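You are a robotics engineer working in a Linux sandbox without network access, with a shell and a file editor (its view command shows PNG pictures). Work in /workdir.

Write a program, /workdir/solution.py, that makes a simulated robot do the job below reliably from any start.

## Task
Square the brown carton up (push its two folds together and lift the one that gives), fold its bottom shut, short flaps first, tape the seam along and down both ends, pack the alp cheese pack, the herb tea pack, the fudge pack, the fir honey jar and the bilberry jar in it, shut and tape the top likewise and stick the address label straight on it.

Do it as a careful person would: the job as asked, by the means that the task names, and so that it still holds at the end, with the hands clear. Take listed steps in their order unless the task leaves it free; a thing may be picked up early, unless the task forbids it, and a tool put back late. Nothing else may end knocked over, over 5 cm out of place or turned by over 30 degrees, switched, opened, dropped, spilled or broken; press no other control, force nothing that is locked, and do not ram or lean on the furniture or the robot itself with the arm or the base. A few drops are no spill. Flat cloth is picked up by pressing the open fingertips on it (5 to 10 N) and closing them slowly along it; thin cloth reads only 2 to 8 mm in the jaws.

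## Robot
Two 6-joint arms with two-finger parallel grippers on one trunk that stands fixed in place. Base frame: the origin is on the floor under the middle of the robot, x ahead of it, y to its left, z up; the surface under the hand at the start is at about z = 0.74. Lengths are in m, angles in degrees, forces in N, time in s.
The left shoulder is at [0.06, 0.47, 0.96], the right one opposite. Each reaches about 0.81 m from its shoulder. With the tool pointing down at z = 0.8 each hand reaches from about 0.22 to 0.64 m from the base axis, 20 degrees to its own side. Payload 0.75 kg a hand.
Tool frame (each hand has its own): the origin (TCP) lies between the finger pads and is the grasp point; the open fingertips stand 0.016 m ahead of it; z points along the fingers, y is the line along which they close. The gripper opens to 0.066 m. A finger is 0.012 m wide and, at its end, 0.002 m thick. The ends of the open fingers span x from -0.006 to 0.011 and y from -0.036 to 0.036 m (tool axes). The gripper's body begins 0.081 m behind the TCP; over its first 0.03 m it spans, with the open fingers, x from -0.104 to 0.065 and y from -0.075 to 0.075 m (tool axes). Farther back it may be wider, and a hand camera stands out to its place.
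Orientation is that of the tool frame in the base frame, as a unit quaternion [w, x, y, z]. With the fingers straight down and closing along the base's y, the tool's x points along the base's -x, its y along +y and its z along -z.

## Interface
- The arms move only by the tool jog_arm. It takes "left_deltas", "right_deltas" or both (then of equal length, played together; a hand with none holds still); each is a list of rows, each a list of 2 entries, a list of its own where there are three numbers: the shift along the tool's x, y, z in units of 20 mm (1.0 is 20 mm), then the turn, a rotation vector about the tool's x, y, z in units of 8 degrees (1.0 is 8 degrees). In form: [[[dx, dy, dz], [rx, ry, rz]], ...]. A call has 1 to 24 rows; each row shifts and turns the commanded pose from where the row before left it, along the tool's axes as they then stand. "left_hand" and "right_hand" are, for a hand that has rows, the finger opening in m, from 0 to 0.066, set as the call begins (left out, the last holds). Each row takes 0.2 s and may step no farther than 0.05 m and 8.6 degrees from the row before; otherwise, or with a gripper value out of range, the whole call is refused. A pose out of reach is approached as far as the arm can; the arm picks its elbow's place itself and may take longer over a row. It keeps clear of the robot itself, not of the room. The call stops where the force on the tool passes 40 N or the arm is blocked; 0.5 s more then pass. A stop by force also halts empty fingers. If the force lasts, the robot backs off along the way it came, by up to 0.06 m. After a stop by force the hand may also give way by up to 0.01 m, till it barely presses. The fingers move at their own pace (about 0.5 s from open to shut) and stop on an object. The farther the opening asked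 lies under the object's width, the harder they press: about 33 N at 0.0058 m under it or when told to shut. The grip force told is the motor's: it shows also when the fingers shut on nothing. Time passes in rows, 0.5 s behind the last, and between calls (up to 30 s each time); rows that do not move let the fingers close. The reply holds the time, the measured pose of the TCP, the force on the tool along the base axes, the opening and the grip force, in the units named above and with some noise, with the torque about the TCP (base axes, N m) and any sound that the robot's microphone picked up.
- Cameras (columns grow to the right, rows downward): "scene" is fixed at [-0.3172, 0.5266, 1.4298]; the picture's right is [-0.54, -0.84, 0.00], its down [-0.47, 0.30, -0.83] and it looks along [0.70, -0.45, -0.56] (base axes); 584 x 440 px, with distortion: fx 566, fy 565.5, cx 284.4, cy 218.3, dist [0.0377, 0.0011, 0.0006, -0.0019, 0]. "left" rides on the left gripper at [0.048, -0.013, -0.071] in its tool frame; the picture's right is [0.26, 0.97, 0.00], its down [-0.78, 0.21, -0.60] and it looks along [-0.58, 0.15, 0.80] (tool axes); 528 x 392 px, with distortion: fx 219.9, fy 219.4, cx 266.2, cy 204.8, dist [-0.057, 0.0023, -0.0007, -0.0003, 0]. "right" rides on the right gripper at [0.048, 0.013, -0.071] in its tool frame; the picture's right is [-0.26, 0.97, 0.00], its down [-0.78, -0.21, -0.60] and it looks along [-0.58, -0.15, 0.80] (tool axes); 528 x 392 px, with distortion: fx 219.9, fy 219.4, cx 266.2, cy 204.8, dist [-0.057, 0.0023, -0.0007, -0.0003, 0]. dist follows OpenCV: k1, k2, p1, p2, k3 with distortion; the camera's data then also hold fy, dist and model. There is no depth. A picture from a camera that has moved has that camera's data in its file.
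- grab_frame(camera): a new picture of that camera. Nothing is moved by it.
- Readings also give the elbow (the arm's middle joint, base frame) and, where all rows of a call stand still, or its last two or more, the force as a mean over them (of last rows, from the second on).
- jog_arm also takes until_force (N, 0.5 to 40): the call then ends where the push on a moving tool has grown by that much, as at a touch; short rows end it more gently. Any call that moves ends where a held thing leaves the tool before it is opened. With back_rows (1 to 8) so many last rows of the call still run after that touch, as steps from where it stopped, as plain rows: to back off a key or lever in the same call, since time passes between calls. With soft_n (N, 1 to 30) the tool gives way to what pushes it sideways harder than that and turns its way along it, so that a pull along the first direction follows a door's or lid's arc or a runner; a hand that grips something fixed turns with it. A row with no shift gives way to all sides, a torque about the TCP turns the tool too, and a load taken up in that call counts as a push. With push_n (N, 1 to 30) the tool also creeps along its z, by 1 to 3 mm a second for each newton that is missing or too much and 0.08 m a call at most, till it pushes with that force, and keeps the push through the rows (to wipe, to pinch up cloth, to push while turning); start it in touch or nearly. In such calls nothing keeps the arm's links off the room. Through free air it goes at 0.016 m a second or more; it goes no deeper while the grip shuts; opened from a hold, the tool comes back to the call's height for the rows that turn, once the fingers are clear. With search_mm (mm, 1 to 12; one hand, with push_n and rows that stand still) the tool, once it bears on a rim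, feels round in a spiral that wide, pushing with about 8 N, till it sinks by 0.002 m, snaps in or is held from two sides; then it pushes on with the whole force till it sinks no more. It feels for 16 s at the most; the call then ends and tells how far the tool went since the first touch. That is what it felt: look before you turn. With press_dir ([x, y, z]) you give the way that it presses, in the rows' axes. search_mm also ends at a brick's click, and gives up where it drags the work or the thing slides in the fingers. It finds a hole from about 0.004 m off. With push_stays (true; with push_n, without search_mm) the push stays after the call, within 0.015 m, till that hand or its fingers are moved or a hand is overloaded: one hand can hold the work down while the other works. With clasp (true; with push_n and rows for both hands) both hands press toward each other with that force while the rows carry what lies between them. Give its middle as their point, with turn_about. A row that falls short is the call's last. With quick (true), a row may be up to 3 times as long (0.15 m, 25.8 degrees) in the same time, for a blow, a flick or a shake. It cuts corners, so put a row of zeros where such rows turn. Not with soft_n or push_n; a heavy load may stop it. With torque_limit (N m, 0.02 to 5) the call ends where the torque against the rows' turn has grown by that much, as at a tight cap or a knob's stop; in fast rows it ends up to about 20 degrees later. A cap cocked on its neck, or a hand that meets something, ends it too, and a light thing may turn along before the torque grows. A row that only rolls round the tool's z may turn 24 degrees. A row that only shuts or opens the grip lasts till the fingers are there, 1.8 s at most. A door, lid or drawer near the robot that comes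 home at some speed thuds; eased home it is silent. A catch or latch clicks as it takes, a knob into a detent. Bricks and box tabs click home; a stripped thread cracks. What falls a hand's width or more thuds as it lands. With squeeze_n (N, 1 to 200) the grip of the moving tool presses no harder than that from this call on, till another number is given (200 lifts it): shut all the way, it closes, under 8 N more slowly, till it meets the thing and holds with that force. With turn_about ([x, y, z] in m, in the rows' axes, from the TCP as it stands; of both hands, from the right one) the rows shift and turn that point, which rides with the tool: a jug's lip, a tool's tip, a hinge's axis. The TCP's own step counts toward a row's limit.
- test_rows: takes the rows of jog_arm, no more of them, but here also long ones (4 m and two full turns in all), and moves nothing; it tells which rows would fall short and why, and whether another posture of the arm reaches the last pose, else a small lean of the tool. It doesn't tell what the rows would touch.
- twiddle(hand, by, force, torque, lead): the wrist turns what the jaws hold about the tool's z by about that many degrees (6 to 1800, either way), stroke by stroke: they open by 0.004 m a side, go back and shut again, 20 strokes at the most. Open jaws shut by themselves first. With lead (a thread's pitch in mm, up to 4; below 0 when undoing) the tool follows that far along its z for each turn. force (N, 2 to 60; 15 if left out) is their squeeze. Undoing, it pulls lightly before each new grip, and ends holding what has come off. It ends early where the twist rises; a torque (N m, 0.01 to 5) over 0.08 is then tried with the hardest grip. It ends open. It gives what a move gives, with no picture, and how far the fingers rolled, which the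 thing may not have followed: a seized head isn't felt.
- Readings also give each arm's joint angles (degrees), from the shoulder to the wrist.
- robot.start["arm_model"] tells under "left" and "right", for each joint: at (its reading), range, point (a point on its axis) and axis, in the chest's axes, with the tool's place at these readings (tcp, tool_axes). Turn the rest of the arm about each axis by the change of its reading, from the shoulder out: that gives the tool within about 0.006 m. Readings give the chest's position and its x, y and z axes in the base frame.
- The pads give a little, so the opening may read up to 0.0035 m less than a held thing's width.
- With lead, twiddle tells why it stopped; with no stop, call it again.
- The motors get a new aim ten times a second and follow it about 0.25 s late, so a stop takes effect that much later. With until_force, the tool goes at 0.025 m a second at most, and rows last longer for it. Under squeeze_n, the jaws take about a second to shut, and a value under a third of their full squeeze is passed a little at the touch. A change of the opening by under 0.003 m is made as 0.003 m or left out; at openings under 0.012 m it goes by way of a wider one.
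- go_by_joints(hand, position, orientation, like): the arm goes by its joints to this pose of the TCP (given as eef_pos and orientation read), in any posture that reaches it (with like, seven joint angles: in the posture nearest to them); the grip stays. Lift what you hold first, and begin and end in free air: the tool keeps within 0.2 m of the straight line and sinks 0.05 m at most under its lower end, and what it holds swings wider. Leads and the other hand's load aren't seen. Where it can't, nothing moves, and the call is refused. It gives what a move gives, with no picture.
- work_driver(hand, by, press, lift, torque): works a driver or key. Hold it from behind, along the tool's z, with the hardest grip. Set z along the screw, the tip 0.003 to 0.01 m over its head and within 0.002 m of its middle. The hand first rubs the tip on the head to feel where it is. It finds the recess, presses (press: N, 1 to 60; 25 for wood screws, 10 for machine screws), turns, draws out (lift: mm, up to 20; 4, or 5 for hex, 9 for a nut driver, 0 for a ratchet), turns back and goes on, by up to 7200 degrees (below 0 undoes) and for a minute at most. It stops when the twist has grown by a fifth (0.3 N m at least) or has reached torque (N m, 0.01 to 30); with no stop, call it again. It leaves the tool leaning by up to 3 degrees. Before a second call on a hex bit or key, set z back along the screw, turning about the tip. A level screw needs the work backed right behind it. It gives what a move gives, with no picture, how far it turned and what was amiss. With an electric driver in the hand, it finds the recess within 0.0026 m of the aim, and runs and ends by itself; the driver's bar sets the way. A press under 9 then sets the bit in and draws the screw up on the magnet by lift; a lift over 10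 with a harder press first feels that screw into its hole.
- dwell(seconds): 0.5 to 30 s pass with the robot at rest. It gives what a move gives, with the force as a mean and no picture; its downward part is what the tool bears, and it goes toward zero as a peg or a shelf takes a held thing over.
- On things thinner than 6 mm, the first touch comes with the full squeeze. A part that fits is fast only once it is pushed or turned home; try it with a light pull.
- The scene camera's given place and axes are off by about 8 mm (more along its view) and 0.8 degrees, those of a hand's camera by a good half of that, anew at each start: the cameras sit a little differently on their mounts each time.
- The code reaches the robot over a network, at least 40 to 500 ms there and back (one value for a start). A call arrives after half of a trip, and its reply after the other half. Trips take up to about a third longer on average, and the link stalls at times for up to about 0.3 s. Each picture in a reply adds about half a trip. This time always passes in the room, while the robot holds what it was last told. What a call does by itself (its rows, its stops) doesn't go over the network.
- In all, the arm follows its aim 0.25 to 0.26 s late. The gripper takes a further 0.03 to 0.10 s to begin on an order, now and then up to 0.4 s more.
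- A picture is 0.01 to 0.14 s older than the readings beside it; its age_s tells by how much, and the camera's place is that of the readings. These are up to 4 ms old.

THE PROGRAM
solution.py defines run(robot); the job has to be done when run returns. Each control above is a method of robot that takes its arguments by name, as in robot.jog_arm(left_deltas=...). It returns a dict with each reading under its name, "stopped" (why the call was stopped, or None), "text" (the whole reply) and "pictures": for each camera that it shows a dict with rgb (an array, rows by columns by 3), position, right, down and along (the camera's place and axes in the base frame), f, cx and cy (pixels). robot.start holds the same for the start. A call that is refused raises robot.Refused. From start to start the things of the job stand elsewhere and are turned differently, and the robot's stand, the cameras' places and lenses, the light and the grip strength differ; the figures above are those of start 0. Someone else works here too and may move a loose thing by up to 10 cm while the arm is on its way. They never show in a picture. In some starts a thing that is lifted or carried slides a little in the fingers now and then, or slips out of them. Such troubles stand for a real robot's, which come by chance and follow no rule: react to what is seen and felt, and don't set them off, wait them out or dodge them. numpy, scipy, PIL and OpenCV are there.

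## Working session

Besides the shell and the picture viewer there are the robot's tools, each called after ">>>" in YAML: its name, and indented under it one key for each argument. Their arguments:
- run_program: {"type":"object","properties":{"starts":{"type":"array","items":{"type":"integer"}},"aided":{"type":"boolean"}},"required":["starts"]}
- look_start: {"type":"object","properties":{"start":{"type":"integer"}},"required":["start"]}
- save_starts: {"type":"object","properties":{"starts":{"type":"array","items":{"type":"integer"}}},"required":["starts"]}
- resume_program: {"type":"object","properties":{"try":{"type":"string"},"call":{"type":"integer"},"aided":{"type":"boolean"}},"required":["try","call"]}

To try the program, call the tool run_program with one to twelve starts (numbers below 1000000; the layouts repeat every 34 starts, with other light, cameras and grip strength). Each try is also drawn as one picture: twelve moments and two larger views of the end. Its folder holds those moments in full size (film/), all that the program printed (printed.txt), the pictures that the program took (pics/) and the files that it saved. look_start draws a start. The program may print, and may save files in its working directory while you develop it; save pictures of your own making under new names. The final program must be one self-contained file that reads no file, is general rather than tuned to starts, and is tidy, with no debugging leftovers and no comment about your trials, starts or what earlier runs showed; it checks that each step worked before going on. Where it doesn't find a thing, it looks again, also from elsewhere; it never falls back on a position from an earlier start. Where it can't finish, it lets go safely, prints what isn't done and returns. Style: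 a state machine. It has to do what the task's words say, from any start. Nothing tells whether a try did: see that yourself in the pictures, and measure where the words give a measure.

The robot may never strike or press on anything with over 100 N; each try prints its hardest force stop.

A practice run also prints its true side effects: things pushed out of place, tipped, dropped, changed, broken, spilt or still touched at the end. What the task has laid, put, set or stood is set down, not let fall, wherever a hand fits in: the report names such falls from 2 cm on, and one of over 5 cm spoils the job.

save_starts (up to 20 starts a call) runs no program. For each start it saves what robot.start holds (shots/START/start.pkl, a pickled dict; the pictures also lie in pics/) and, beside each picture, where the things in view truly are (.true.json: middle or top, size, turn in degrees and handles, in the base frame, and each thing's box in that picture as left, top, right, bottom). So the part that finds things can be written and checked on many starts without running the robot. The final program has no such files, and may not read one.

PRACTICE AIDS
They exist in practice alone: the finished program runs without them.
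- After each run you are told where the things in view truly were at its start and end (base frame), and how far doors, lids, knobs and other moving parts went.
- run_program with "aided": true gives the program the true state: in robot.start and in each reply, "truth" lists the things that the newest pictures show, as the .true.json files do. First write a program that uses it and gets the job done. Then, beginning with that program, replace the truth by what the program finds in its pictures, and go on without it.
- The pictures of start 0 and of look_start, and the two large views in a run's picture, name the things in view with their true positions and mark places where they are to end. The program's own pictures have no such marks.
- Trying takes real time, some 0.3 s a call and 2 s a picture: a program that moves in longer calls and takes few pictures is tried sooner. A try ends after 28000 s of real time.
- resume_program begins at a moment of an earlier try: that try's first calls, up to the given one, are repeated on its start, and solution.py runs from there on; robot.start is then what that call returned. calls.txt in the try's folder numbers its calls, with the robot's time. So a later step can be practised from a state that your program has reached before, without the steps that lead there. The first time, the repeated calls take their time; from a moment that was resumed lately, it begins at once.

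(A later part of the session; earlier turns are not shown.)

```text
truly, at the start (base frame, m): brown carton middle [0.429, 0.049, 0.742], turned -90.0 degrees; alp cheese pack middle [0.462, 0.295, 0.761], turned 77.0 degrees; brown carton inside top [0.38, 0.049, 0.828], turned -90.0 degrees; herb tea pack middle [0.319, 0.277, 0.762], turned -89.0 degrees; fudge pack middle [0.557, 0.233, 0.756], turned -94.0 degrees; fir honey jar middle [0.355, 0.416, 0.764], turned 12.0 degrees; bilberry jar middle [0.565, 0.409, 0.764], turned 56.0 degrees; address label middle [0.308, -0.531, 0.815], turned -77.0 degrees; brown carton back bottom flap middle [0.329, -0.12, 0.752], turned to 0.0 degrees (shut 90.0, open 0.0); brown carton front bottom flap middle [0.331, 0.05, 0.742], turned to 0.0 degrees (shut 90.0, open 0.0); brown carton back wall middle [0.428, -0.121, 0.752], turned to 178.0 degrees (shut 90.0, open 0.0); brown carton left bottom flap middle [0.335, 0.085, 0.749], turned to 0.0 degrees (shut 90.0, open 0.0); brown carton left wall middle [0.43, 0.084, 0.749], turned to 2.0 degrees (shut 90.0, open 0.0); brown carton back top flap middle [0.527, -0.122, 0.752], turned to 0.0 degrees (shut 90.0, open 0.0); brown carton left top flap middle [0.525, 0.083, 0.749], turned to 0.0 degrees (shut 90.0, open 0.0); brown carton front top flap middle [0.528, 0.048, 0.742], turned to 0.0 degrees (shut 90.0, open 0.0)
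truly, at the end (base frame, m): brown carton middle [0.395, 0.055, 0.797], turned -25.0 degrees; address label middle [0.345, -0.059, 0.855], turned -113.0 degrees; label feeder middle [0.333, -0.525, 0.777], turned -77.0 degrees; red tape gun middle [0.499, -0.339, 0.769], turned -8.0 degrees; brown carton back wall middle [0.326, -0.104, 0.797], turned to 91.7 degrees (shut 90.0, open 0.0); brown carton back top flap middle [0.345, -0.065, 0.853], turned to 90.2 degrees (shut 90.0, open 0.0); brown carton right top flap middle [0.432, -0.059, 0.849], turned to 89.9 degrees (shut 90.0, open 0.0); brown carton right wall middle [0.471, -0.076, 0.797], turned to 88.3 degrees (shut 90.0, open 0.0); brown carton front top flap middle [0.377, 0.016, 0.853], turned to 90.2 degrees (shut 90.0, open 0.0); brown carton left top flap middle [0.29, 0.01, 0.849], turned to 89.9 degrees (shut 90.0, open 0.0)
truly, parts that move: brown carton back bottom flap turns from 90 (shut) to 0 (open) degrees: 0 at the start, -2.6 to 90.3 on the way, 90 at the end; brown carton front bottom flap turns from 90 (shut) to 0 (open) degrees: 0 at the start, 0 to 90.3 on the way, 90 at the end; brown carton back wall turns from 90 (shut) to 0 (open) degrees: 178 at the start, 45 to 178 on the way, 91.7 at the end; brown carton left bottom flap turns from 90 (shut) to 0 (open) degrees: 0 at the start, 0 to 145.9 on the way, 89.7 at the end; brown carton left wall turns from 90 (shut) to 0 (open) degrees: 2 at the start, 2 to 135 on the way, 88.3 at the end; brown carton back top flap turns from 90 (shut) to 0 (open) degrees: 0 at the start, -85.6 to 90.3 on the way, 90.2 at the end; brown carton left top flap turns from 90 (shut) to 0 (open) degrees: 0 at the start, -88.9 to 127 on the way, 89.9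 at the end; brown carton front top flap turns from 90 (shut) to 0 (open) degrees: 0 at the start, -82.2 to 90.3 on the way, 90.2 at the end
While trying to check the tape: there is not enough tape on the seam.
While trying to take up the goods: the arm stopped: stopped in row 7 (left hand): the held thing left the tool; the commanded pose is now the measured one.
While trying to stick the label on: a pose was out of reach.

start 116: the program ran to its end; ended at 1598 s after 724 calls; force stops 0; side effects: none; picture: runs/095_start116/film.png
truly, at the start (base frame, m): brown carton middle [0.418, 0.185, 0.742], turned -90.0 degrees; alp cheese pack middle [0.325, 0.599, 0.761], turned 145.0 degrees; brown carton inside top [0.368, 0.185, 0.828], turned -90.0 degrees; herb tea pack middle [0.349, 0.374, 0.762], turned -170.0 degrees; fudge pack middle [0.542, 0.551, 0.756], turned 47.0 degrees; fir honey jar middle [0.304, 0.496, 0.764], turned -117.0 degrees; bilberry jar middle [0.449, 0.589, 0.764], turned -148.0 degrees; address label middle [0.393, -0.35, 0.815], turned -90.0 degrees; brown carton back bottom flap middle [0.319, 0.015, 0.752], turned to 0.0 degrees (shut 90.0, open 0.0); brown carton back wall middle [0.418, 0.015, 0.752], turned to 178.0 degrees (shut 90.0, open 0.0); brown carton back top flap middle [0.517, 0.015, 0.752], turned to 0.0 degrees (shut 90.0, open 0.0); red tape gun middle [0.432, -0.193, 0.769], turned 5.0 degrees; brown carton front bottom flap middle [0.319, 0.185, 0.742], turned to 0.0 degrees (shut 90.0, open 0.0); brown carton left bottom flap middle [0.323, 0.22, 0.749], turned to 0.0 degrees (shut 90.0, open 0.0); brown carton left wall middle [0.418, 0.22, 0.749], turned to 2.0 degrees (shut 90.0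, open 0.0); brown carton front top flap middle [0.517, 0.185, 0.742], turned to 0.0 degrees (shut 90.0, open 0.0)
truly, at the end (base frame, m): brown carton middle [0.413, 0.079, 0.797], turned -23.0 degrees; address label middle [0.364, -0.038, 0.855], turned 66.0 degrees; label feeder middle [0.419, -0.35, 0.777], turned -90.0 degrees; red tape gun middle [0.445, -0.217, 0.769], turned -7.0 degrees; brown carton back wall middle [0.345, -0.081, 0.797], turned to 90.3 degrees (shut 90.0, open 0.0); brown carton back top flap middle [0.362, -0.041, 0.853], turned to 90.2 degrees (shut 90.0, open 0.0); brown carton front top flap middle [0.396, 0.039, 0.853], turned to 90.1 degrees (shut 90.0, open 0.0); brown carton left top flap middle [0.306, 0.03, 0.849], turned to 90.0 degrees (shut 90.0, open 0.0); brown carton right top flap middle [0.451, -0.032, 0.849], turned to 90.0 degrees (shut 90.0, open 0.0); brown carton left wall middle [0.267, 0.047, 0.797], turned to 89.7 degrees (shut 90.0, open 0.0); brown carton right wall middle [0.491, -0.049, 0.797], turned to 89.7 degrees (shut 90.0, open 0.0)
truly, parts that move: brown carton back bottom flap turns from 90 (shut) to 0 (open) degrees: 0 at the start, -2.5 to 90.3 on the way, 90 at the end; brown carton back wall turns from 90 (shut) to 0 (open) degrees: 178 at the start, 45 to 178 on the way, 90.3 at the end; brown carton back top flap turns from 90 (shut) to 0 (open) degrees: 0 at the start, -82.7 to 90.3 on the way, 90.2 at the end; brown carton front bottom flap turns from 90 (shut) to 0 (open) degrees: 0 at the start, -1.5 to 90.3 on the way, 90 at the end; brown carton left bottom flap turns from 90 (shut) to 0 (open) degrees: 0 at the start, 0 to 139.7 on the way, 89.7 at the end; brown carton left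 wall turns from 90 (shut) to 0 (open) degrees: 2 at the start, 2 to 135 on the way, 89.7 at the end; brown carton front top flap turns from 90 (shut) to 0 (open) degrees: 0 at the start, -84.4 to 90.3 on the way, 90.1 at the end; brown carton left top flap turns from 90 (shut) to 0 (open) degrees: 0 at the start, -83.2 to 127 on the way, 90 at the end

start 117: the program ran to its end; ended at 1508 s after 748 calls; force stops 0; side effects: none; picture: runs/095_start117/film.png
truly, at the start (base frame, m): brown carton middle [0.418, 0.085, 0.742], turned -90.0 degrees; alp cheese pack middle [0.35, 0.277, 0.761], turned -29.0 degrees; brown carton inside top [0.368, 0.085, 0.828], turned -90.0 degrees; herb tea pack middle [0.566, 0.399, 0.762], turned 177.0 degrees; fudge pack middle [0.483, 0.263, 0.756], turned -72.0 degrees; fir honey jar middle [0.596, 0.279, 0.764], turned -1.0 degrees; bilberry jar middle [0.281, 0.399, 0.764], turned -2.0 degrees; address label middle [0.393, -0.45, 0.815], turned -90.0 degrees; brown carton back bottom flap middle [0.319, -0.085, 0.752], turned to 0.0 degrees (shut 90.0, open 0.0); brown carton front bottom flap middle [0.319, 0.085, 0.742], turned to 0.0 degrees (shut 90.0, open 0.0); brown carton back wall middle [0.418, -0.085, 0.752], turned to 178.0 degrees (shut 90.0, open 0.0); brown carton left bottom flap middle [0.323, 0.12, 0.749], turned to 0.0 degrees (shut 90.0, open 0.0); brown carton left wall middle [0.418, 0.12, 0.749], turned to 2.0 degrees (shut 90.0, open 0.0); brown carton back top flap middle [0.517, -0.085, 0.752], turned to 0.0 degrees (shut 90.0, open 0.0); brown carton front top flap middle [0.517, 0.085, 0.742], turned to 0.0 degrees (shut 90.0, open 0.0); brown carton left top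 flap middle [0.513, 0.12, 0.749], turned to 0.0 degrees (shut 90.0, open 0.0)
truly, at the end (base frame, m): brown carton middle [0.397, 0.054, 0.797], turned -25.0 degrees; address label middle [0.346, -0.063, 0.855], turned 66.0 degrees; label feeder middle [0.419, -0.45, 0.777], turned -90.0 degrees; red tape gun middle [0.443, -0.291, 0.769], turned 5.0 degrees; brown carton back wall middle [0.329, -0.106, 0.797], turned to 91.6 degrees (shut 90.0, open 0.0); brown carton back top flap middle [0.347, -0.066, 0.853], turned to 90.2 degrees (shut 90.0, open 0.0); brown carton right top flap middle [0.434, -0.06, 0.849], turned to 90.0 degrees (shut 90.0, open 0.0); brown carton right wall middle [0.474, -0.077, 0.797], turned to 88.4 degrees (shut 90.0, open 0.0); brown carton front top flap middle [0.379, 0.015, 0.853], turned to 90.2 degrees (shut 90.0, open 0.0); brown carton left top flap middle [0.292, 0.008, 0.849], turned to 90.0 degrees (shut 90.0, open 0.0)
truly, parts that move: brown carton back bottom flap turns from 90 (shut) to 0 (open) degrees: 0 at the start, -2.6 to 90.3 on the way, 90 at the end; brown carton front bottom flap turns from 90 (shut) to 0 (open) degrees: 0 at the start, -0.3 to 90.3 on the way, 90 at the end; brown carton back wall turns from 90 (shut) to 0 (open) degrees: 178 at the start, 45 to 178 on the way, 91.6 at the end; brown carton left bottom flap turns from 90 (shut) to 0 (open) degrees: 0 at the start, 0 to 148.3 on the way, 89.8 at the end; brown carton left wall turns from 90 (shut) to 0 (open) degrees: 2 at the start, 2 to 135 on the way, 88.4 at the end; brown carton back top flap turns from 90 (shut) to 0 (open) degrees: 0 at the start, -85.4 to 90.3 on the way, 90.2 at the end; brown carton front top flap turns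 from 90 (shut) to 0 (open) degrees: 0 at the start, -82.8 to 90.3 on the way, 90.2 at the end; brown carton left top flap turns from 90 (shut) to 0 (open) degrees: 0 at the start, -84.9 to 127 on the way, 90 at the end
While trying to take up the goods: the herb tea pack has been moved.

start 118: the program ran to its end; ended at 1610 s after 862 calls; force stops 0; side effects: none; picture: runs/095_start118/film.png
truly, at the start (base frame, m): brown carton middle [0.432, -0.001, 0.742], turned -81.0 degrees; alp cheese pack middle [0.408, 0.295, 0.761], turned 88.0 degrees; brown carton inside top [0.383, -0.008, 0.828], turned -81.0 degrees; herb tea pack middle [0.509, 0.207, 0.762], turned -87.0 degrees; fudge pack middle [0.621, 0.192, 0.756], turned -109.0 degrees; fir honey jar middle [0.603, 0.349, 0.764], turned -4.0 degrees; bilberry jar middle [0.418, 0.435, 0.764], turned -85.0 degrees; address label middle [0.554, -0.518, 0.815], turned -96.0 degrees; brown carton back bottom flap middle [0.361, -0.184, 0.752], turned to 0.0 degrees (shut 90.0, open 0.0); brown carton front bottom flap middle [0.335, -0.016, 0.742], turned to 0.0 degrees (shut 90.0, open 0.0); brown carton left bottom flap middle [0.333, 0.019, 0.749], turned to 0.0 degrees (shut 90.0, open 0.0); brown carton right bottom flap middle [0.371, -0.218, 0.745], turned to -0.0 degrees (shut 90.0, open 0.0); brown carton back wall middle [0.459, -0.168, 0.752], turned to 178.0 degrees (shut 90.0, open 0.0); brown carton left wall middle [0.427, 0.034, 0.749], turned to 2.0 degrees (shut 90.0, open 0.0); brown carton right wall middle [0.465, -0.203, 0.745], turned to 2.0 degrees (shut 90.0, open 0.0); brown carton back top flap middle [0.557, -0.153, 0.752], turned to 0.0 degrees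 (shut 90.0, open 0.0)
truly, at the end (base frame, m): brown carton middle [0.444, 0.026, 0.797], turned -28.0 degrees; address label middle [0.388, -0.087, 0.855], turned 62.0 degrees; brown carton back wall middle [0.369, -0.13, 0.797], turned to 91.9 degrees (shut 90.0, open 0.0); brown carton back top flap middle [0.389, -0.092, 0.853], turned to 90.2 degrees (shut 90.0, open 0.0); label feeder middle [0.58, -0.521, 0.777], turned -95.0 degrees; brown carton right top flap middle [0.476, -0.089, 0.849], turned to 89.9 degrees (shut 90.0, open 0.0); red tape gun middle [0.609, -0.346, 0.769], turned -6.0 degrees; brown carton right wall middle [0.515, -0.108, 0.797], turned to 88.1 degrees (shut 90.0, open 0.0); brown carton left top flap middle [0.337, -0.015, 0.849], turned to 89.9 degrees (shut 90.0, open 0.0); brown carton back bottom flap middle [0.389, -0.092, 0.742], turned to 90.0 degrees (shut 90.0, open 0.0); brown carton front top flap middle [0.424, -0.012, 0.853], turned to 90.2 degrees (shut 90.0, open 0.0)
truly, parts that move: brown carton back bottom flap turns from 90 (shut) to 0 (open) degrees: 0 at the start, -2.6 to 90.3 on the way, 90 at the end; brown carton front bottom flap turns from 90 (shut) to 0 (open) degrees: 0 at the start, -1.4 to 90.3 on the way, 90 at the end; brown carton left bottom flap turns from 90 (shut) to 0 (open) degrees: 0 at the start, 0 to 139.5 on the way, 89.8 at the end; brown carton right bottom flap turns from 90 (shut) to 0 (open) degrees: -0 at the start, -0 to 148.1 on the way, 89.7 at the end; brown carton back wall turns from 90 (shut) to 0 (open) degrees: 178 at the start, 45 to 178 on the way, 91.9 at the end; brown carton left wall turns from 90 (shut) to 0 (open) degrees: 2 at the start, 2 to 135 on the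 way, 88.1 at the end; brown carton right wall turns from 90 (shut) to 0 (open) degrees: 2 at the start, 2 to 90.8 on the way, 88.1 at the end; brown carton back top flap turns from 90 (shut) to 0 (open) degrees: 0 at the start, -84.6 to 90.3 on the way, 90.2 at the end
While trying to check the tape: there is not enough tape on the far end.

start 119: the program ran to its end; ended at 1405 s after 784 calls; force stops 0; side effects: none; picture: runs/095_start119/film.png
truly, at the start (base frame, m): brown carton middle [0.402, 0.043, 0.742], turned -69.0 degrees; alp cheese pack middle [0.471, 0.334, 0.761], turned -125.0 degrees; brown carton inside top [0.356, 0.025, 0.828], turned -69.0 degrees; herb tea pack middle [0.599, 0.166, 0.762], turned 148.0 degrees; fudge pack middle [0.626, 0.328, 0.756], turned -129.0 degrees; fir honey jar middle [0.365, 0.278, 0.764], turned 106.0 degrees; bilberry jar middle [0.624, 0.428, 0.764], turned -74.0 degrees; address label middle [0.46, -0.502, 0.815], turned -110.0 degrees; brown carton front bottom flap middle [0.31, 0.007, 0.742], turned to 0.0 degrees (shut 90.0, open 0.0); brown carton back bottom flap middle [0.372, -0.151, 0.752], turned to 0.0 degrees (shut 90.0, open 0.0); brown carton left bottom flap middle [0.301, 0.041, 0.749], turned to 0.0 degrees (shut 90.0, open 0.0); brown carton back wall middle [0.464, -0.115, 0.752], turned to 178.0 degrees (shut 90.0, open 0.0); brown carton left wall middle [0.389, 0.076, 0.749], turned to 2.0 degrees (shut 90.0, open 0.0); brown carton left top flap middle [0.477, 0.11, 0.749], turned to 0.0 degrees (shut 90.0, open 0.0); brown carton front top flap middle [0.494, 0.079, 0.742], turned to 0.0 degrees (shut 90.0, open 0.0); brown carton back top flap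 middle [0.556, -0.079, 0.752], turned to 0.0 degrees (shut 90.0, open 0.0)
truly, at the end (base frame, m): brown carton middle [0.39, 0.048, 0.797], turned -26.0 degrees; address label middle [0.336, -0.068, 0.855], turned 63.0 degrees; label feeder middle [0.484, -0.511, 0.777], turned -110.0 degrees; red tape gun middle [0.526, -0.331, 0.769], turned -3.0 degrees; brown carton back wall middle [0.318, -0.111, 0.797], turned to 91.5 degrees (shut 90.0, open 0.0); brown carton back top flap middle [0.337, -0.072, 0.853], turned to 90.0 degrees (shut 90.0, open 0.0); brown carton right top flap middle [0.424, -0.067, 0.849], turned to 89.8 degrees (shut 90.0, open 0.0); brown carton right wall middle [0.464, -0.085, 0.797], turned to 88.5 degrees (shut 90.0, open 0.0); brown carton front top flap middle [0.371, 0.009, 0.853], turned to 90.1 degrees (shut 90.0, open 0.0); brown carton left top flap middle [0.284, 0.004, 0.849], turned to 89.8 degrees (shut 90.0, open 0.0)
truly, parts that move: brown carton front bottom flap turns from 90 (shut) to 0 (open) degrees: 0 at the start, 0 to 90.4 on the way, 90 at the end; brown carton back bottom flap turns from 90 (shut) to 0 (open) degrees: 0 at the start, -2.6 to 90.4 on the way, 90 at the end; brown carton left bottom flap turns from 90 (shut) to 0 (open) degrees: 0 at the start, 0 to 148.1 on the way, 89.7 at the end; brown carton back wall turns from 90 (shut) to 0 (open) degrees: 178 at the start, 45 to 178 on the way, 91.5 at the end; brown carton left wall turns from 90 (shut) to 0 (open) degrees: 2 at the start, 2 to 135 on the way, 88.5 at the end; brown carton left top flap turns from 90 (shut) to 0 (open) degrees: 0 at the start, -86.3 to 127 on the way, 89.8 at the end; brown carton front top flap turns from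 90 (shut) to 0 (open) degrees: 0 at the start, -83.3 to 90.3 on the way, 90.1 at the end; brown carton back top flap turns from 90 (shut) to 0 (open) degrees: 0 at the start, -84.5 to 90.3 on the way, 90 at the end
While trying to square the carton up: the folds do not give.
While trying to take up the goods: the fir honey jar has been moved.

start 120: the program ran to its end; ended at 1541 s after 761 calls; force stops 0; side effects: none; picture: runs/095_start120/film.png
truly, at the start (base frame, m): brown carton middle [0.406, 0.202, 0.742], turned -105.0 degrees; alp cheese pack middle [0.287, 0.506, 0.761], turned -31.0 degrees; brown carton inside top [0.358, 0.215, 0.828], turned -105.0 degrees; herb tea pack middle [0.595, 0.359, 0.762], turned 116.0 degrees; fudge pack middle [0.412, 0.472, 0.756], turned 167.0 degrees; fir honey jar middle [0.423, 0.58, 0.764], turned -157.0 degrees; bilberry jar middle [0.568, 0.466, 0.764], turned -91.0 degrees; address label middle [0.41, -0.445, 0.815], turned -85.0 degrees; brown carton back bottom flap middle [0.266, 0.065, 0.752], turned to 0.0 degrees (shut 90.0, open 0.0); brown carton back wall middle [0.361, 0.038, 0.752], turned to 178.0 degrees (shut 90.0, open 0.0); brown carton back top flap middle [0.456, 0.012, 0.752], turned to 0.0 degrees (shut 90.0, open 0.0); brown carton front bottom flap middle [0.311, 0.228, 0.742], turned to 0.0 degrees (shut 90.0, open 0.0); brown carton left bottom flap middle [0.324, 0.261, 0.749], turned to 0.0 degrees (shut 90.0, open 0.0); brown carton left wall middle [0.416, 0.236, 0.749], turned to 2.0 degrees (shut 90.0, open 0.0); brown carton front top flap middle [0.501, 0.176, 0.742], turned to 0.0 degrees (shut 90.0, open 0.0); brown carton left top flap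 middle [0.507, 0.211, 0.749], turned to 0.0 degrees (shut 90.0, open 0.0)
truly, at the end (base frame, m): brown carton middle [0.398, 0.051, 0.797], turned -22.0 degrees; address label middle [0.351, -0.069, 0.855], turned 68.0 degrees; label feeder middle [0.436, -0.442, 0.777], turned -85.0 degrees; red tape gun middle [0.527, -0.276, 0.769], turned 1.0 degrees; brown carton back wall middle [0.337, -0.112, 0.797], turned to 91.4 degrees (shut 90.0, open 0.0); brown carton back top flap middle [0.353, -0.072, 0.853], turned to 90.2 degrees (shut 90.0, open 0.0); brown carton right top flap middle [0.44, -0.061, 0.849], turned to 90.0 degrees (shut 90.0, open 0.0); brown carton front top flap middle [0.382, 0.011, 0.853], turned to 90.2 degrees (shut 90.0, open 0.0); brown carton right wall middle [0.48, -0.076, 0.797], turned to 88.6 degrees (shut 90.0, open 0.0); brown carton left top flap middle [0.294, 0.0, 0.849], turned to 90.0 degrees (shut 90.0, open 0.0); brown carton back bottom flap middle [0.353, -0.072, 0.742], turned to 90.0 degrees (shut 90.0, open 0.0)
truly, parts that move: brown carton back bottom flap turns from 90 (shut) to 0 (open) degrees: 0 at the start, -2.7 to 90.5 on the way, 90 at the end; brown carton back wall turns from 90 (shut) to 0 (open) degrees: 178 at the start, 45 to 178 on the way, 91.4 at the end; brown carton back top flap turns from 90 (shut) to 0 (open) degrees: 0 at the start, -84.1 to 90.3 on the way, 90.2 at the end; brown carton front bottom flap turns from 90 (shut) to 0 (open) degrees: 0 at the start, 0 to 90.5 on the way, 90 at the end; brown carton left bottom flap turns from 90 (shut) to 0 (open) degrees: 0 at the start, 0 to 148.2 on the way, 89.7 at the end; brown carton left wall turns from 90 (shut) to 0 (open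) degrees: 2 at the start, 2 to 135 on the way, 88.6 at the end; brown carton front top flap turns from 90 (shut) to 0 (open) degrees: 0 at the start, -80.8 to 90.3 on the way, 90.2 at the end; brown carton left top flap turns from 90 (shut) to 0 (open) degrees: 0 at the start, -84.7 to 127 on the way, 90 at the end
While trying to fold the long flaps: the long flaps don't stay down.

start 121: the program ran to its end; ended at 414 s after 250 calls; force stops 1, the hardest at 40 N; side effects: w tape gun is still touched; picture: runs/095_start121/film.png
truly, at the start (base frame, m): brown carton middle [0.454, 0.193, 0.742], turned -85.0 degrees; alp cheese pack middle [0.413, 0.384, 0.761], turned 50.0 degrees; brown carton inside top [0.404, 0.189, 0.828], turned -85.0 degrees; herb tea pack middle [0.594, 0.365, 0.762], turned -34.0 degrees; fudge pack middle [0.616, 0.505, 0.756], turned 20.0 degrees; fir honey jar middle [0.458, 0.491, 0.764], turned 47.0 degrees; bilberry jar middle [0.714, 0.472, 0.764], turned -84.0 degrees; address label middle [0.527, -0.366, 0.815], turned -110.0 degrees; brown carton back bottom flap middle [0.37, 0.015, 0.752], turned to 0.0 degrees (shut 90.0, open 0.0); brown carton front bottom flap middle [0.355, 0.185, 0.742], turned to 0.0 degrees (shut 90.0, open 0.0); brown carton back wall middle [0.468, 0.023, 0.752], turned to 178.0 degrees (shut 90.0, open 0.0); brown carton left bottom flap middle [0.356, 0.22, 0.749], turned to 0.0 degrees (shut 90.0, open 0.0); brown carton left wall middle [0.451, 0.228, 0.749], turned to 2.0 degrees (shut 90.0, open 0.0); brown carton back top flap middle [0.567, 0.032, 0.752], turned to 0.0 degrees (shut 90.0, open 0.0); brown carton left top flap middle [0.546, 0.236,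 0.749], turned to 0.0 degrees (shut 90.0, open 0.0); brown carton front top flap middle [0.552, 0.201, 0.742], turned to 0.0 degrees (shut 90.0, open 0.0)
truly, at the end (base frame, m): brown carton middle [0.338, -0.146, 0.881], turned -33.0 degrees; alp cheese pack middle [0.413, 0.384, 0.761], turned 50.0 degrees; brown carton inside top [0.384, -0.073, 0.931], turned -33.0 degrees; herb tea pack middle [0.594, 0.365, 0.762], turned -34.0 degrees; fudge pack middle [0.616, 0.505, 0.756], turned 20.0 degrees; fir honey jar middle [0.458, 0.491, 0.764], turned 47.0 degrees; bilberry jar middle [0.714, 0.472, 0.764], turned -84.0 degrees; address label middle [0.509, -0.387, 0.815], turned -122.0 degrees; red tape gun middle [0.578, -0.214, 1.125], turned 54.0 degrees; brown carton back bottom flap middle [0.413, -0.027, 0.965], turned to 49.8 degrees (shut 90.0, open 0.0); brown carton front bottom flap middle [0.356, -0.118, 0.965], turned to 49.7 degrees (shut 90.0, open 0.0); brown carton left bottom flap middle [0.318, -0.03, 0.935], turned to 87.4 degrees (shut 90.0, open 0.0); brown carton right bottom flap middle [0.45, -0.115, 0.934], turned to 88.8 degrees (shut 90.0, open 0.0); brown carton back wall middle [0.431, 0.001, 0.881], turned to 89.9 degrees (shut 90.0, open 0.0); brown carton left wall middle [0.282, -0.007, 0.881], turned to 90.1 degrees (shut 90.0, open 0.0); brown carton back top flap middle [0.431, 0.0, 0.783], turned to 0.3 degrees (shut 90.0, open 0.0)
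truly, parts that move: brown carton back bottom flap turns from 90 (shut) to 0 (open) degrees: 0 at the start, -2.5 to 90.3 on the way, 49.8 at the end; brown carton front bottom flap turns from 90 (shut) to 0 (open) degrees: 0 at the start, -1.5 to 90.3 on the way, 49.7 at the end; brown carton back wall turns from 90 (shut) to 0 (open) degrees: 178 at the start, 45 to 178 on the way, 89.9 at the end; brown carton left bottom flap turns from 90 (shut) to 0 (open) degrees: 0 at the start, 0 to 139.4 on the way, 87.4 at the end; brown carton left wall turns from 90 (shut) to 0 (open) degrees: 2 at the start, 2 to 135 on the way, 90.1 at the end; brown carton back top flap turns from 90 (shut) to 0 (open) degrees: 0 at the start, -0.7 to 1.1 on the way, 0.3 at the end; brown carton left top flap turns from 90 (shut) to 0 (open) degrees: 0 at the start, 0 to 0 on the way, 0 at the end; brown carton front top flap turns from 90 (shut) to 0 (open) degrees: 0 at the start, 0 to 2.2 on the way, 2.2 at the end
While trying to take up the tape gun: the arm stopped: stopped in row 7 (right hand): the arm was blocked; the commanded pose is now the measured one.
While trying to take up the tape gun: the arm stopped: stopped in row 8 (right hand): the arm was blocked; the commanded pose is now the measured one.
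While trying to take up the tape gun: the arm stopped: stopped in row 3 (right hand): the force on the tool passed its limit at 40 N (the readings are from after the stop); the commanded pose is now the measured one.
While trying to tape the seam: the carton has got out of the tape gun's reach.
While trying to put the tape gun back: no clear route.
While trying to put the tape gun back: no clear route.
While trying to put the tape gun back: no clear route.
While trying to put the tape gun back: no clear route.
Giving up at the carton's bottom, with 0 of 5 goods packed. Not done: put the tape gun back, and all that follows it.

start 122: the program ran to its end; ended at 1437 s after 732 calls; force stops 0; side effects: none; picture: runs/095_start122/film.png
truly, at the start (base frame, m): brown carton middle [0.466, 0.204, 0.742], turned -101.0 degrees; alp cheese pack middle [0.271, 0.341, 0.761], turned -90.0 degrees; brown carton inside top [0.417, 0.213, 0.828], turned -101.0 degrees; herb tea pack middle [0.403, 0.4, 0.762], turned -87.0 degrees; fudge pack middle [0.39, 0.507, 0.756], turned -147.0 degrees; fir honey jar middle [0.272, 0.543, 0.764], turned 2.0 degrees; bilberry jar middle [0.531, 0.507, 0.764], turned 172.0 degrees; address label middle [0.416, -0.368, 0.815], turned -81.0 degrees; brown carton back bottom flap middle [0.338, 0.055, 0.752], turned to 0.0 degrees (shut 90.0, open 0.0); brown carton back wall middle [0.435, 0.037, 0.752], turned to 178.0 degrees (shut 90.0, open 0.0); red tape gun middle [0.406, -0.166, 0.769], turned 7.0 degrees; brown carton front bottom flap middle [0.369, 0.222, 0.742], turned to 0.0 degrees (shut 90.0, open 0.0); brown carton back top flap middle [0.532, 0.019, 0.752], turned to 0.0 degrees (shut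 90.0, open 0.0); brown carton left bottom flap middle [0.379, 0.256, 0.749], turned to 0.0 degrees (shut 90.0, open 0.0); brown carton left wall middle [0.473, 0.238, 0.749], turned to 2.0 degrees (shut 90.0, open 0.0); brown carton front top flap middle [0.563, 0.186, 0.742], turned to 0.0 degrees (shut 90.0, open 0.0)
truly, at the end (base frame, m): brown carton middle [0.381, 0.118, 0.797], turned -18.0 degrees; address label middle [0.343, -0.004, 0.855], turned 72.0 degrees; label feeder middle [0.442, -0.363, 0.777], turned -81.0 degrees; red tape gun middle [0.411, -0.177, 0.769], turned 2.0 degrees; brown carton front top flap middle [0.367, 0.077, 0.853], turned to 90.2 degrees (shut 90.0, open 0.0); brown carton left top flap middle [0.282, 0.061, 0.849], turned to 89.9 degrees (shut 90.0, open 0.0); brown carton left wall middle [0.24, 0.073, 0.797], turned to 88.2 degrees (shut 90.0, open 0.0); brown carton back wall middle [0.331, -0.049, 0.797], turned to 91.8 degrees (shut 90.0, open 0.0); brown carton back top flap middle [0.345, -0.008, 0.853], turned to 90.2 degrees (shut 90.0, open 0.0); brown carton right top flap middle [0.43, 0.008, 0.849], turned to 89.9 degrees (shut 90.0, open 0.0)
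truly, parts that move: brown carton back bottom flap turns from 90 (shut) to 0 (open) degrees: 0 at the start, -2.6 to 90.4 on the way, 90 at the end; brown carton back wall turns from 90 (shut) to 0 (open) degrees: 178 at the start, 45 to 178 on the way, 91.8 at the end; brown carton front bottom flap turns from 90 (shut) to 0 (open) degrees: 0 at the start, -1 to 90.4 on the way, 90 at the end; brown carton back top flap turns from 90 (shut) to 0 (open) degrees: 0 at the start, -83.9 to 90.3 on the way, 90.2 at the end; brown carton left bottom flap turns from 90 (shut) to 0 (open) degrees: 0 at the start, 0 to 147.9 on the way, 89.7 at the end; brown carton left wall turns from 90 (shut) to 0 (open) degrees: 2 at the start, 2 to 135 on the way, 88.2 at the end; brown carton front top flap turns from 90 (shut) to 0 (open) degrees: 0 at the start, -83.8 to 90.3 on the way, 90.2 at the end; brown carton left top flap turns from 90 (shut) to 0 (open) degrees: 0 at the start, -84 to 124.1 on the way, 89.9 at the end

start 123: the program ran to its end; ended at 1433 s after 702 calls; force stops 0; side effects: none; picture: runs/095_start123/film.png
truly, at the start (base frame, m): brown carton middle [0.369, 0.034, 0.742], turned -83.0 degrees; alp cheese pack middle [0.312, 0.303, 0.761], turned -102.0 degrees; brown carton inside top [0.32, 0.028, 0.828], turned -83.0 degrees; herb tea pack middle [0.435, 0.277, 0.762], turned -81.0 degrees; fudge pack middle [0.556, 0.26, 0.756], turned -19.0 degrees; fir honey jar middle [0.429, 0.395, 0.764], turned 178.0 degrees; bilberry jar middle [0.303, 0.472, 0.764], turned 55.0 degrees; address label middle [0.437, -0.525, 0.815], turned -90.0 degrees; brown carton back wall middle [0.389, -0.135, 0.752], turned to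 178.0 degrees (shut 90.0, open 0.0); brown carton left wall middle [0.365, 0.069, 0.749], turned to 2.0 degrees (shut 90.0, open 0.0); brown carton back bottom flap middle [0.29, -0.146, 0.752], turned to 0.0 degrees (shut 90.0, open 0.0); brown carton front bottom flap middle [0.271, 0.022, 0.742], turned to 0.0 degrees (shut 90.0, open 0.0); brown carton left bottom flap middle [0.271, 0.058, 0.749], turned to 0.0 degrees (shut 90.0, open 0.0); brown carton right bottom flap middle [0.298, -0.181, 0.745], turned to -0.0 degrees (shut 90.0, open 0.0); brown carton back top flap middle [0.487, -0.123, 0.752], turned to 0.0 degrees (shut 90.0, open 0.0); brown carton front top flap middle [0.467, 0.045, 0.742], turned to 0.0 degrees (shut 90.0, open 0.0)
truly, at the end (base frame, m): brown carton middle [0.392, 0.07, 0.797], turned -26.0 degrees; address label middle [0.338, -0.042, 0.856], turned 63.0 degrees; red tape gun middle [0.42, -0.364, 0.769], turned 1.0 degrees; label feeder middle [0.463, -0.526, 0.777], turned -89.0 degrees; brown carton back wall middle [0.318, -0.087, 0.797], turned to 90.3 degrees (shut 90.0, open 0.0); brown carton back top flap middle [0.336, -0.048, 0.853], turned to 90.2 degrees (shut 90.0, open 0.0); brown carton front top flap middle [0.374, 0.031, 0.853], turned to 90.2 degrees (shut 90.0, open 0.0); brown carton right top flap middle [0.426, -0.043, 0.849], turned to 89.9 degrees (shut 90.0, open 0.0); brown carton left top flap middle [0.284, 0.025, 0.849], turned to 89.9 degrees (shut 90.0, open 0.0); brown carton left wall middle [0.245, 0.044, 0.797], turned to 89.7 degrees (shut 90.0, open 0.0); brown carton right wall middle [0.465, -0.062, 0.797], turned to 89.7 degrees (shut 90.0, open 0.0)
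truly, parts that move: brown carton back wall turns from 90 (shut) to 0 (open) degrees: 178 at the start, 45 to 178 on the way, 90.3 at the end; brown carton left wall turns from 90 (shut) to 0 (open) degrees: 2 at the start, 2 to 135 on the way, 89.7 at the end; brown carton back bottom flap turns from 90 (shut) to 0 (open) degrees: 0 at the start, -2.6 to 90.3 on the way, 90 at the end; brown carton front bottom flap turns from 90 (shut) to 0 (open) degrees: 0 at the start, 0 to 90.3 on the way, 90 at the end; brown carton left bottom flap turns from 90 (shut) to 0 (open) degrees: 0 at the start, 0 to 148.2 on the way, 89.8 at the end; brown carton right bottom flap turns from 90 (shut) to 0 (open) degrees: -0 at the start, -0 to 148 on the way, 89.7 at the end; brown carton back top flap turns from 90 (shut) to 0 (open) degrees: 0 at the start, -83.7 to 90.3 on the way, 90.2 at the end; brown carton front top flap turns from 90 (shut) to 0 (open) degrees: 0 at the start, -82 to 90.3 on the way, 90.2 at the end
```

```bash
cd /workdir && cat tmp/ends.py && python3 tmp/ends.py $(for s in 112 113 114 115 116 117 118 119 120 122 123; do echo 095_start$s; done)
```

```text
"""the last low views of both carton ends, and the last label view, of final-build runs"""
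import sys,cv2,numpy as np,glob,json,os
ims=[]
for run in sys.argv[1:]:
    fs=sorted(glob.glob(f'/workdir/runs/{run}/pics/*.json'),key=lambda f:int(os.path.basename(f).split('_')[0]))
    L=[]
    for i,f in enumerate(fs):
        d=json.load(open(f))
        if 'scene' in f or 'along' not in d: continue
        L.append((f,np.array(d['position']),np.array(d['along'])))
    pairs=[(a[0],b[0]) for a,b in zip(L,L[1:]) if 'left' in a[0] and 'right' in b[0] and max(a[1][2],b[1][2])<1.0 and min(a[2][2],b[2][2])>-0.85]
    print(run,[os.path.basename(p[0]) for p in pairs])
    for f in pairs[-1]+(L[-1][0],):
        im=cv2.imread(f[:-5]+'.png')[10:290,104:424]; im=cv2.resize(im,(240,210),interpolation=cv2.INTER_AREA); cv2.putText(im,run.split('start')[1]+' '+os.path.basename(f)[:5],(4,16),0,0.5,(0,255,255),2); ims.append(im)
cols=6; ims+=[ims[0]*0]*(-len(ims)%cols)
cv2.imwrite('/workdir/tmp/m.png',np.vstack([np.hstack(ims[i:i+cols]) for i in range(0,len(ims),cols)]))
095_start112 ['012_left.json', '028_left.json', '041_left.json', '072_left.json', '091_left.json', '310_left.json', '568_left.json', '582_left.json', '706_left.json', '717_left.json']
095_start113 ['013_left.json', '029_left.json', '042_left.json', '092_left.json', '138_left.json', '337_left.json', '585_left.json', '599_left.json', '690_left.json', '699_left.json']
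095_start114 ['012_left.json', '028_left.json', '041_left.json', '058_left.json', '079_left.json', '304_left.json', '556_left.json', '570_left.json', '655_left.json', '664_left.json']
095_start115 ['012_left.json', '028_left.json', '041_left.json', '057_left.json', '370_left.json', '630_left.json', '644_left.json', '731_left.json', '741_left.json']
095_start116 ['015_left.json', '031_left.json', '045_left.json', '075_left.json', '095_left.json', '299_left.json', '550_left.json', '566_left.json', '666_left.json', '676_left.json']
095_start117 ['020_left.json', '036_left.json', '050_left.json', '081_left.json', '097_left.json', '318_left.json', '579_left.json', '593_left.json', '696_left.json', '706_left.json']
095_start118 ['012_left.json', '028_left.json', '041_left.json', '094_left.json', '438_left.json', '692_left.json', '708_left.json', '812_left.json', '822_left.json']
095_start119 ['012_left.json', '028_left.json', '041_left.json', '072_left.json', '092_left.json', '142_left.json', '346_left.json', '621_left.json', '635_left.json', '730_left.json', '739_left.json']
095_start120 ['015_left.json', '031_left.json', '045_left.json', '062_left.json', '084_left.json', '291_left.json', '540_left.json', '554_left.json', '711_left.json', '721_left.json']
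095_start122 ['014_left.json', '030_left.json', '043_left.json', '076_left.json', '286_left.json', '532_left.json', '548_left.json', '647_left.json', '657_left.json']
095_start123 ['015_left.json', '031_left.json', '045_left.json', '062_left.json', '076_left.json', '096_left.json', '294_left.json', '544_left.json', '558_left.json', '647_left.json', '656_left.json']
```

View /workdir/tmp/m.png

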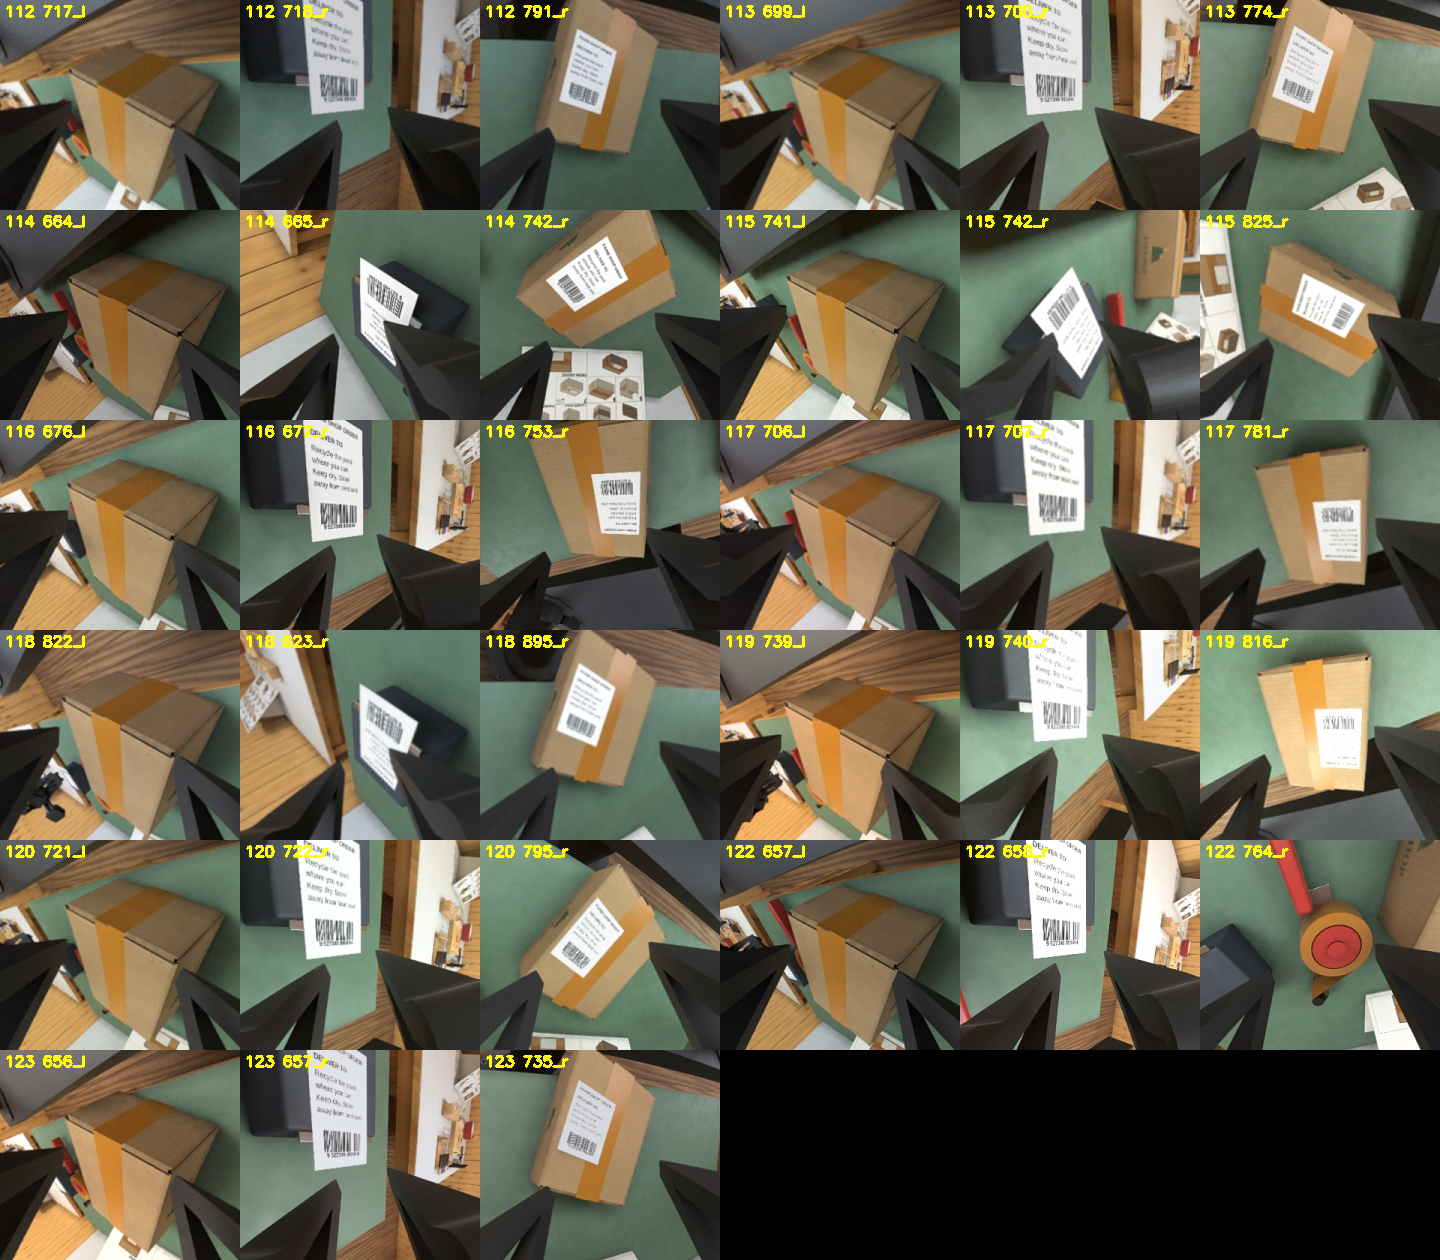

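View /workdir/runs/095_start121/film.png

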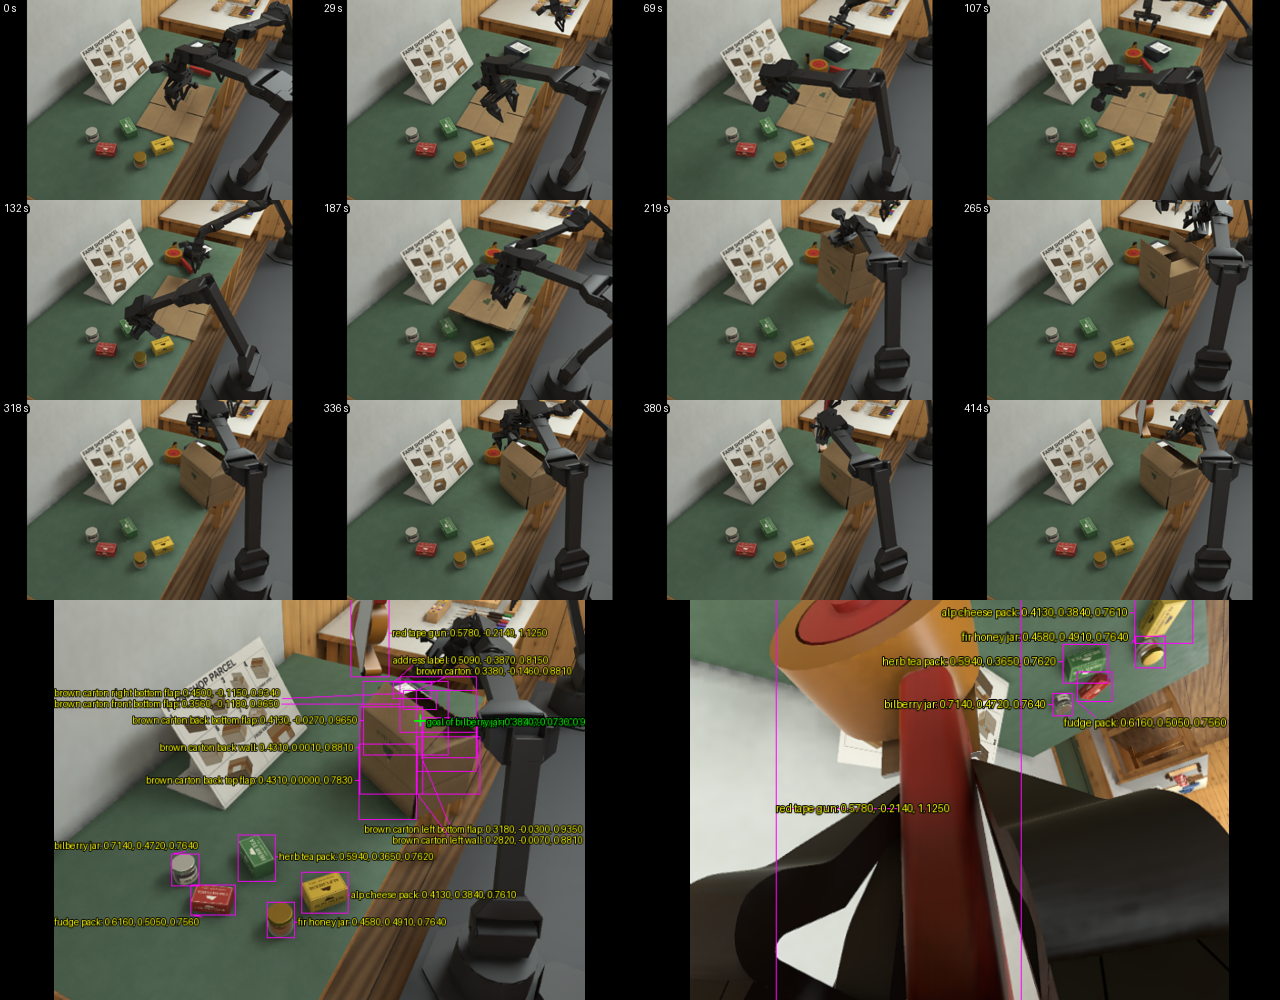

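```bash
cd /workdir && ls && cmp solution.py sol_ctx21a.py && echo same && wc -l solution.py src/*.py && ls runs | tail -30
```

```text
exp
pics
runs
shots
sol_ctx20a.py
sol_ctx21a.py
solution.py
src
src_ctx14
src_ctx15
src_ctx16
src_ctx17
src_ctx18
src_ctx19
src_ctx21a
start0
tmp
tools
same
  2845 solution.py
   112 src/dev.py
   123 src/p0_base.py
   375 src/p1_arm.py
   341 src/p2_eye.py
   282 src/p3_things.py
   296 src/p4_cell.py
   490 src/p5_setup.py
   348 src/p6_shut.py
   367 src/p7_pack.py
   144 src/p8_label.py
   106 src/p9_job.py
   241 src/xlib.py
  6070 total
081_start110
081_start111
082_start102
082_start104
082_start107
082_start108
083_start108
084_start52
085_start108
086_start52
087_start102
088_start108
089_start107
090_start104
091_start35
092_start37
093_start35
094_start107
095_start112
095_start113
095_start114
095_start115
095_start116
095_start117
095_start118
095_start119
095_start120
095_start121
095_start122
095_start123
```

```bash
cd /workdir && cat runs/095_start121/printed.txt | cut -c1-220 | head -60; wc -l runs/095_start121/calls.txt; ls runs/095_start121 runs/095_start121/pics | head -80
```

```text
While trying to take up the tape gun: the arm stopped: stopped in row 7 (right hand): the arm was blocked; the commanded pose is now the measured one.
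While trying to take up the tape gun: the arm stopped: stopped in row 8 (right hand): the arm was blocked; the commanded pose is now the measured one.
While trying to take up the tape gun: the arm stopped: stopped in row 3 (right hand): the force on the tool passed its limit at 40 N (the readings are from after the stop); the commanded pose is now the measured one.
While trying to tape the seam: the carton has got out of the tape gun's reach.
While trying to put the tape gun back: no clear route.
While trying to put the tape gun back: no clear route.
While trying to put the tape gun back: no clear route.
While trying to put the tape gun back: no clear route.
Giving up at the carton's bottom, with 0 of 5 goods packed. Not done: put the tape gun back, and all that follows it.
250 runs/095_start121/calls.txt
runs/095_start121:
calls.txt
film
film.png
pics
printed.txt
solution.py

runs/095_start121/pics:
000_left.json
000_left.png
000_right.json
000_right.png
000_scene.json
000_scene.png
006_left.json
006_left.png
007_right.json
007_right.png
009_left.json
009_left.png
011_right.json
011_right.png
012_scene.json
012_scene.png
014_left.json
014_left.png
015_right.json
015_right.png
018_left.json
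018_left.png
019_right.json
019_right.png
021_left.json
021_left.png
022_right.json
022_right.png
023_scene.json
023_scene.png
025_left.json
025_left.png
026_right.json
026_right.png
029_left.json
029_left.png
030_right.json
030_right.png
034_left.json
034_left.png
035_right.json
035_right.png
036_scene.json
036_scene.png
038_left.json
038_left.png
039_right.json
039_right.png
042_left.json
042_left.png
043_right.json
043_right.png
045_left.json
045_left.png
046_right.json
046_right.png
047_scene.json
047_scene.png
050_right.json
050_right.png
051_scene.json
051_scene.png
053_left.json
053_left.png
054_right.json
054_right.png
055_scene.json
055_scene.png
058_left.json
058_left.png
059_right.json
```

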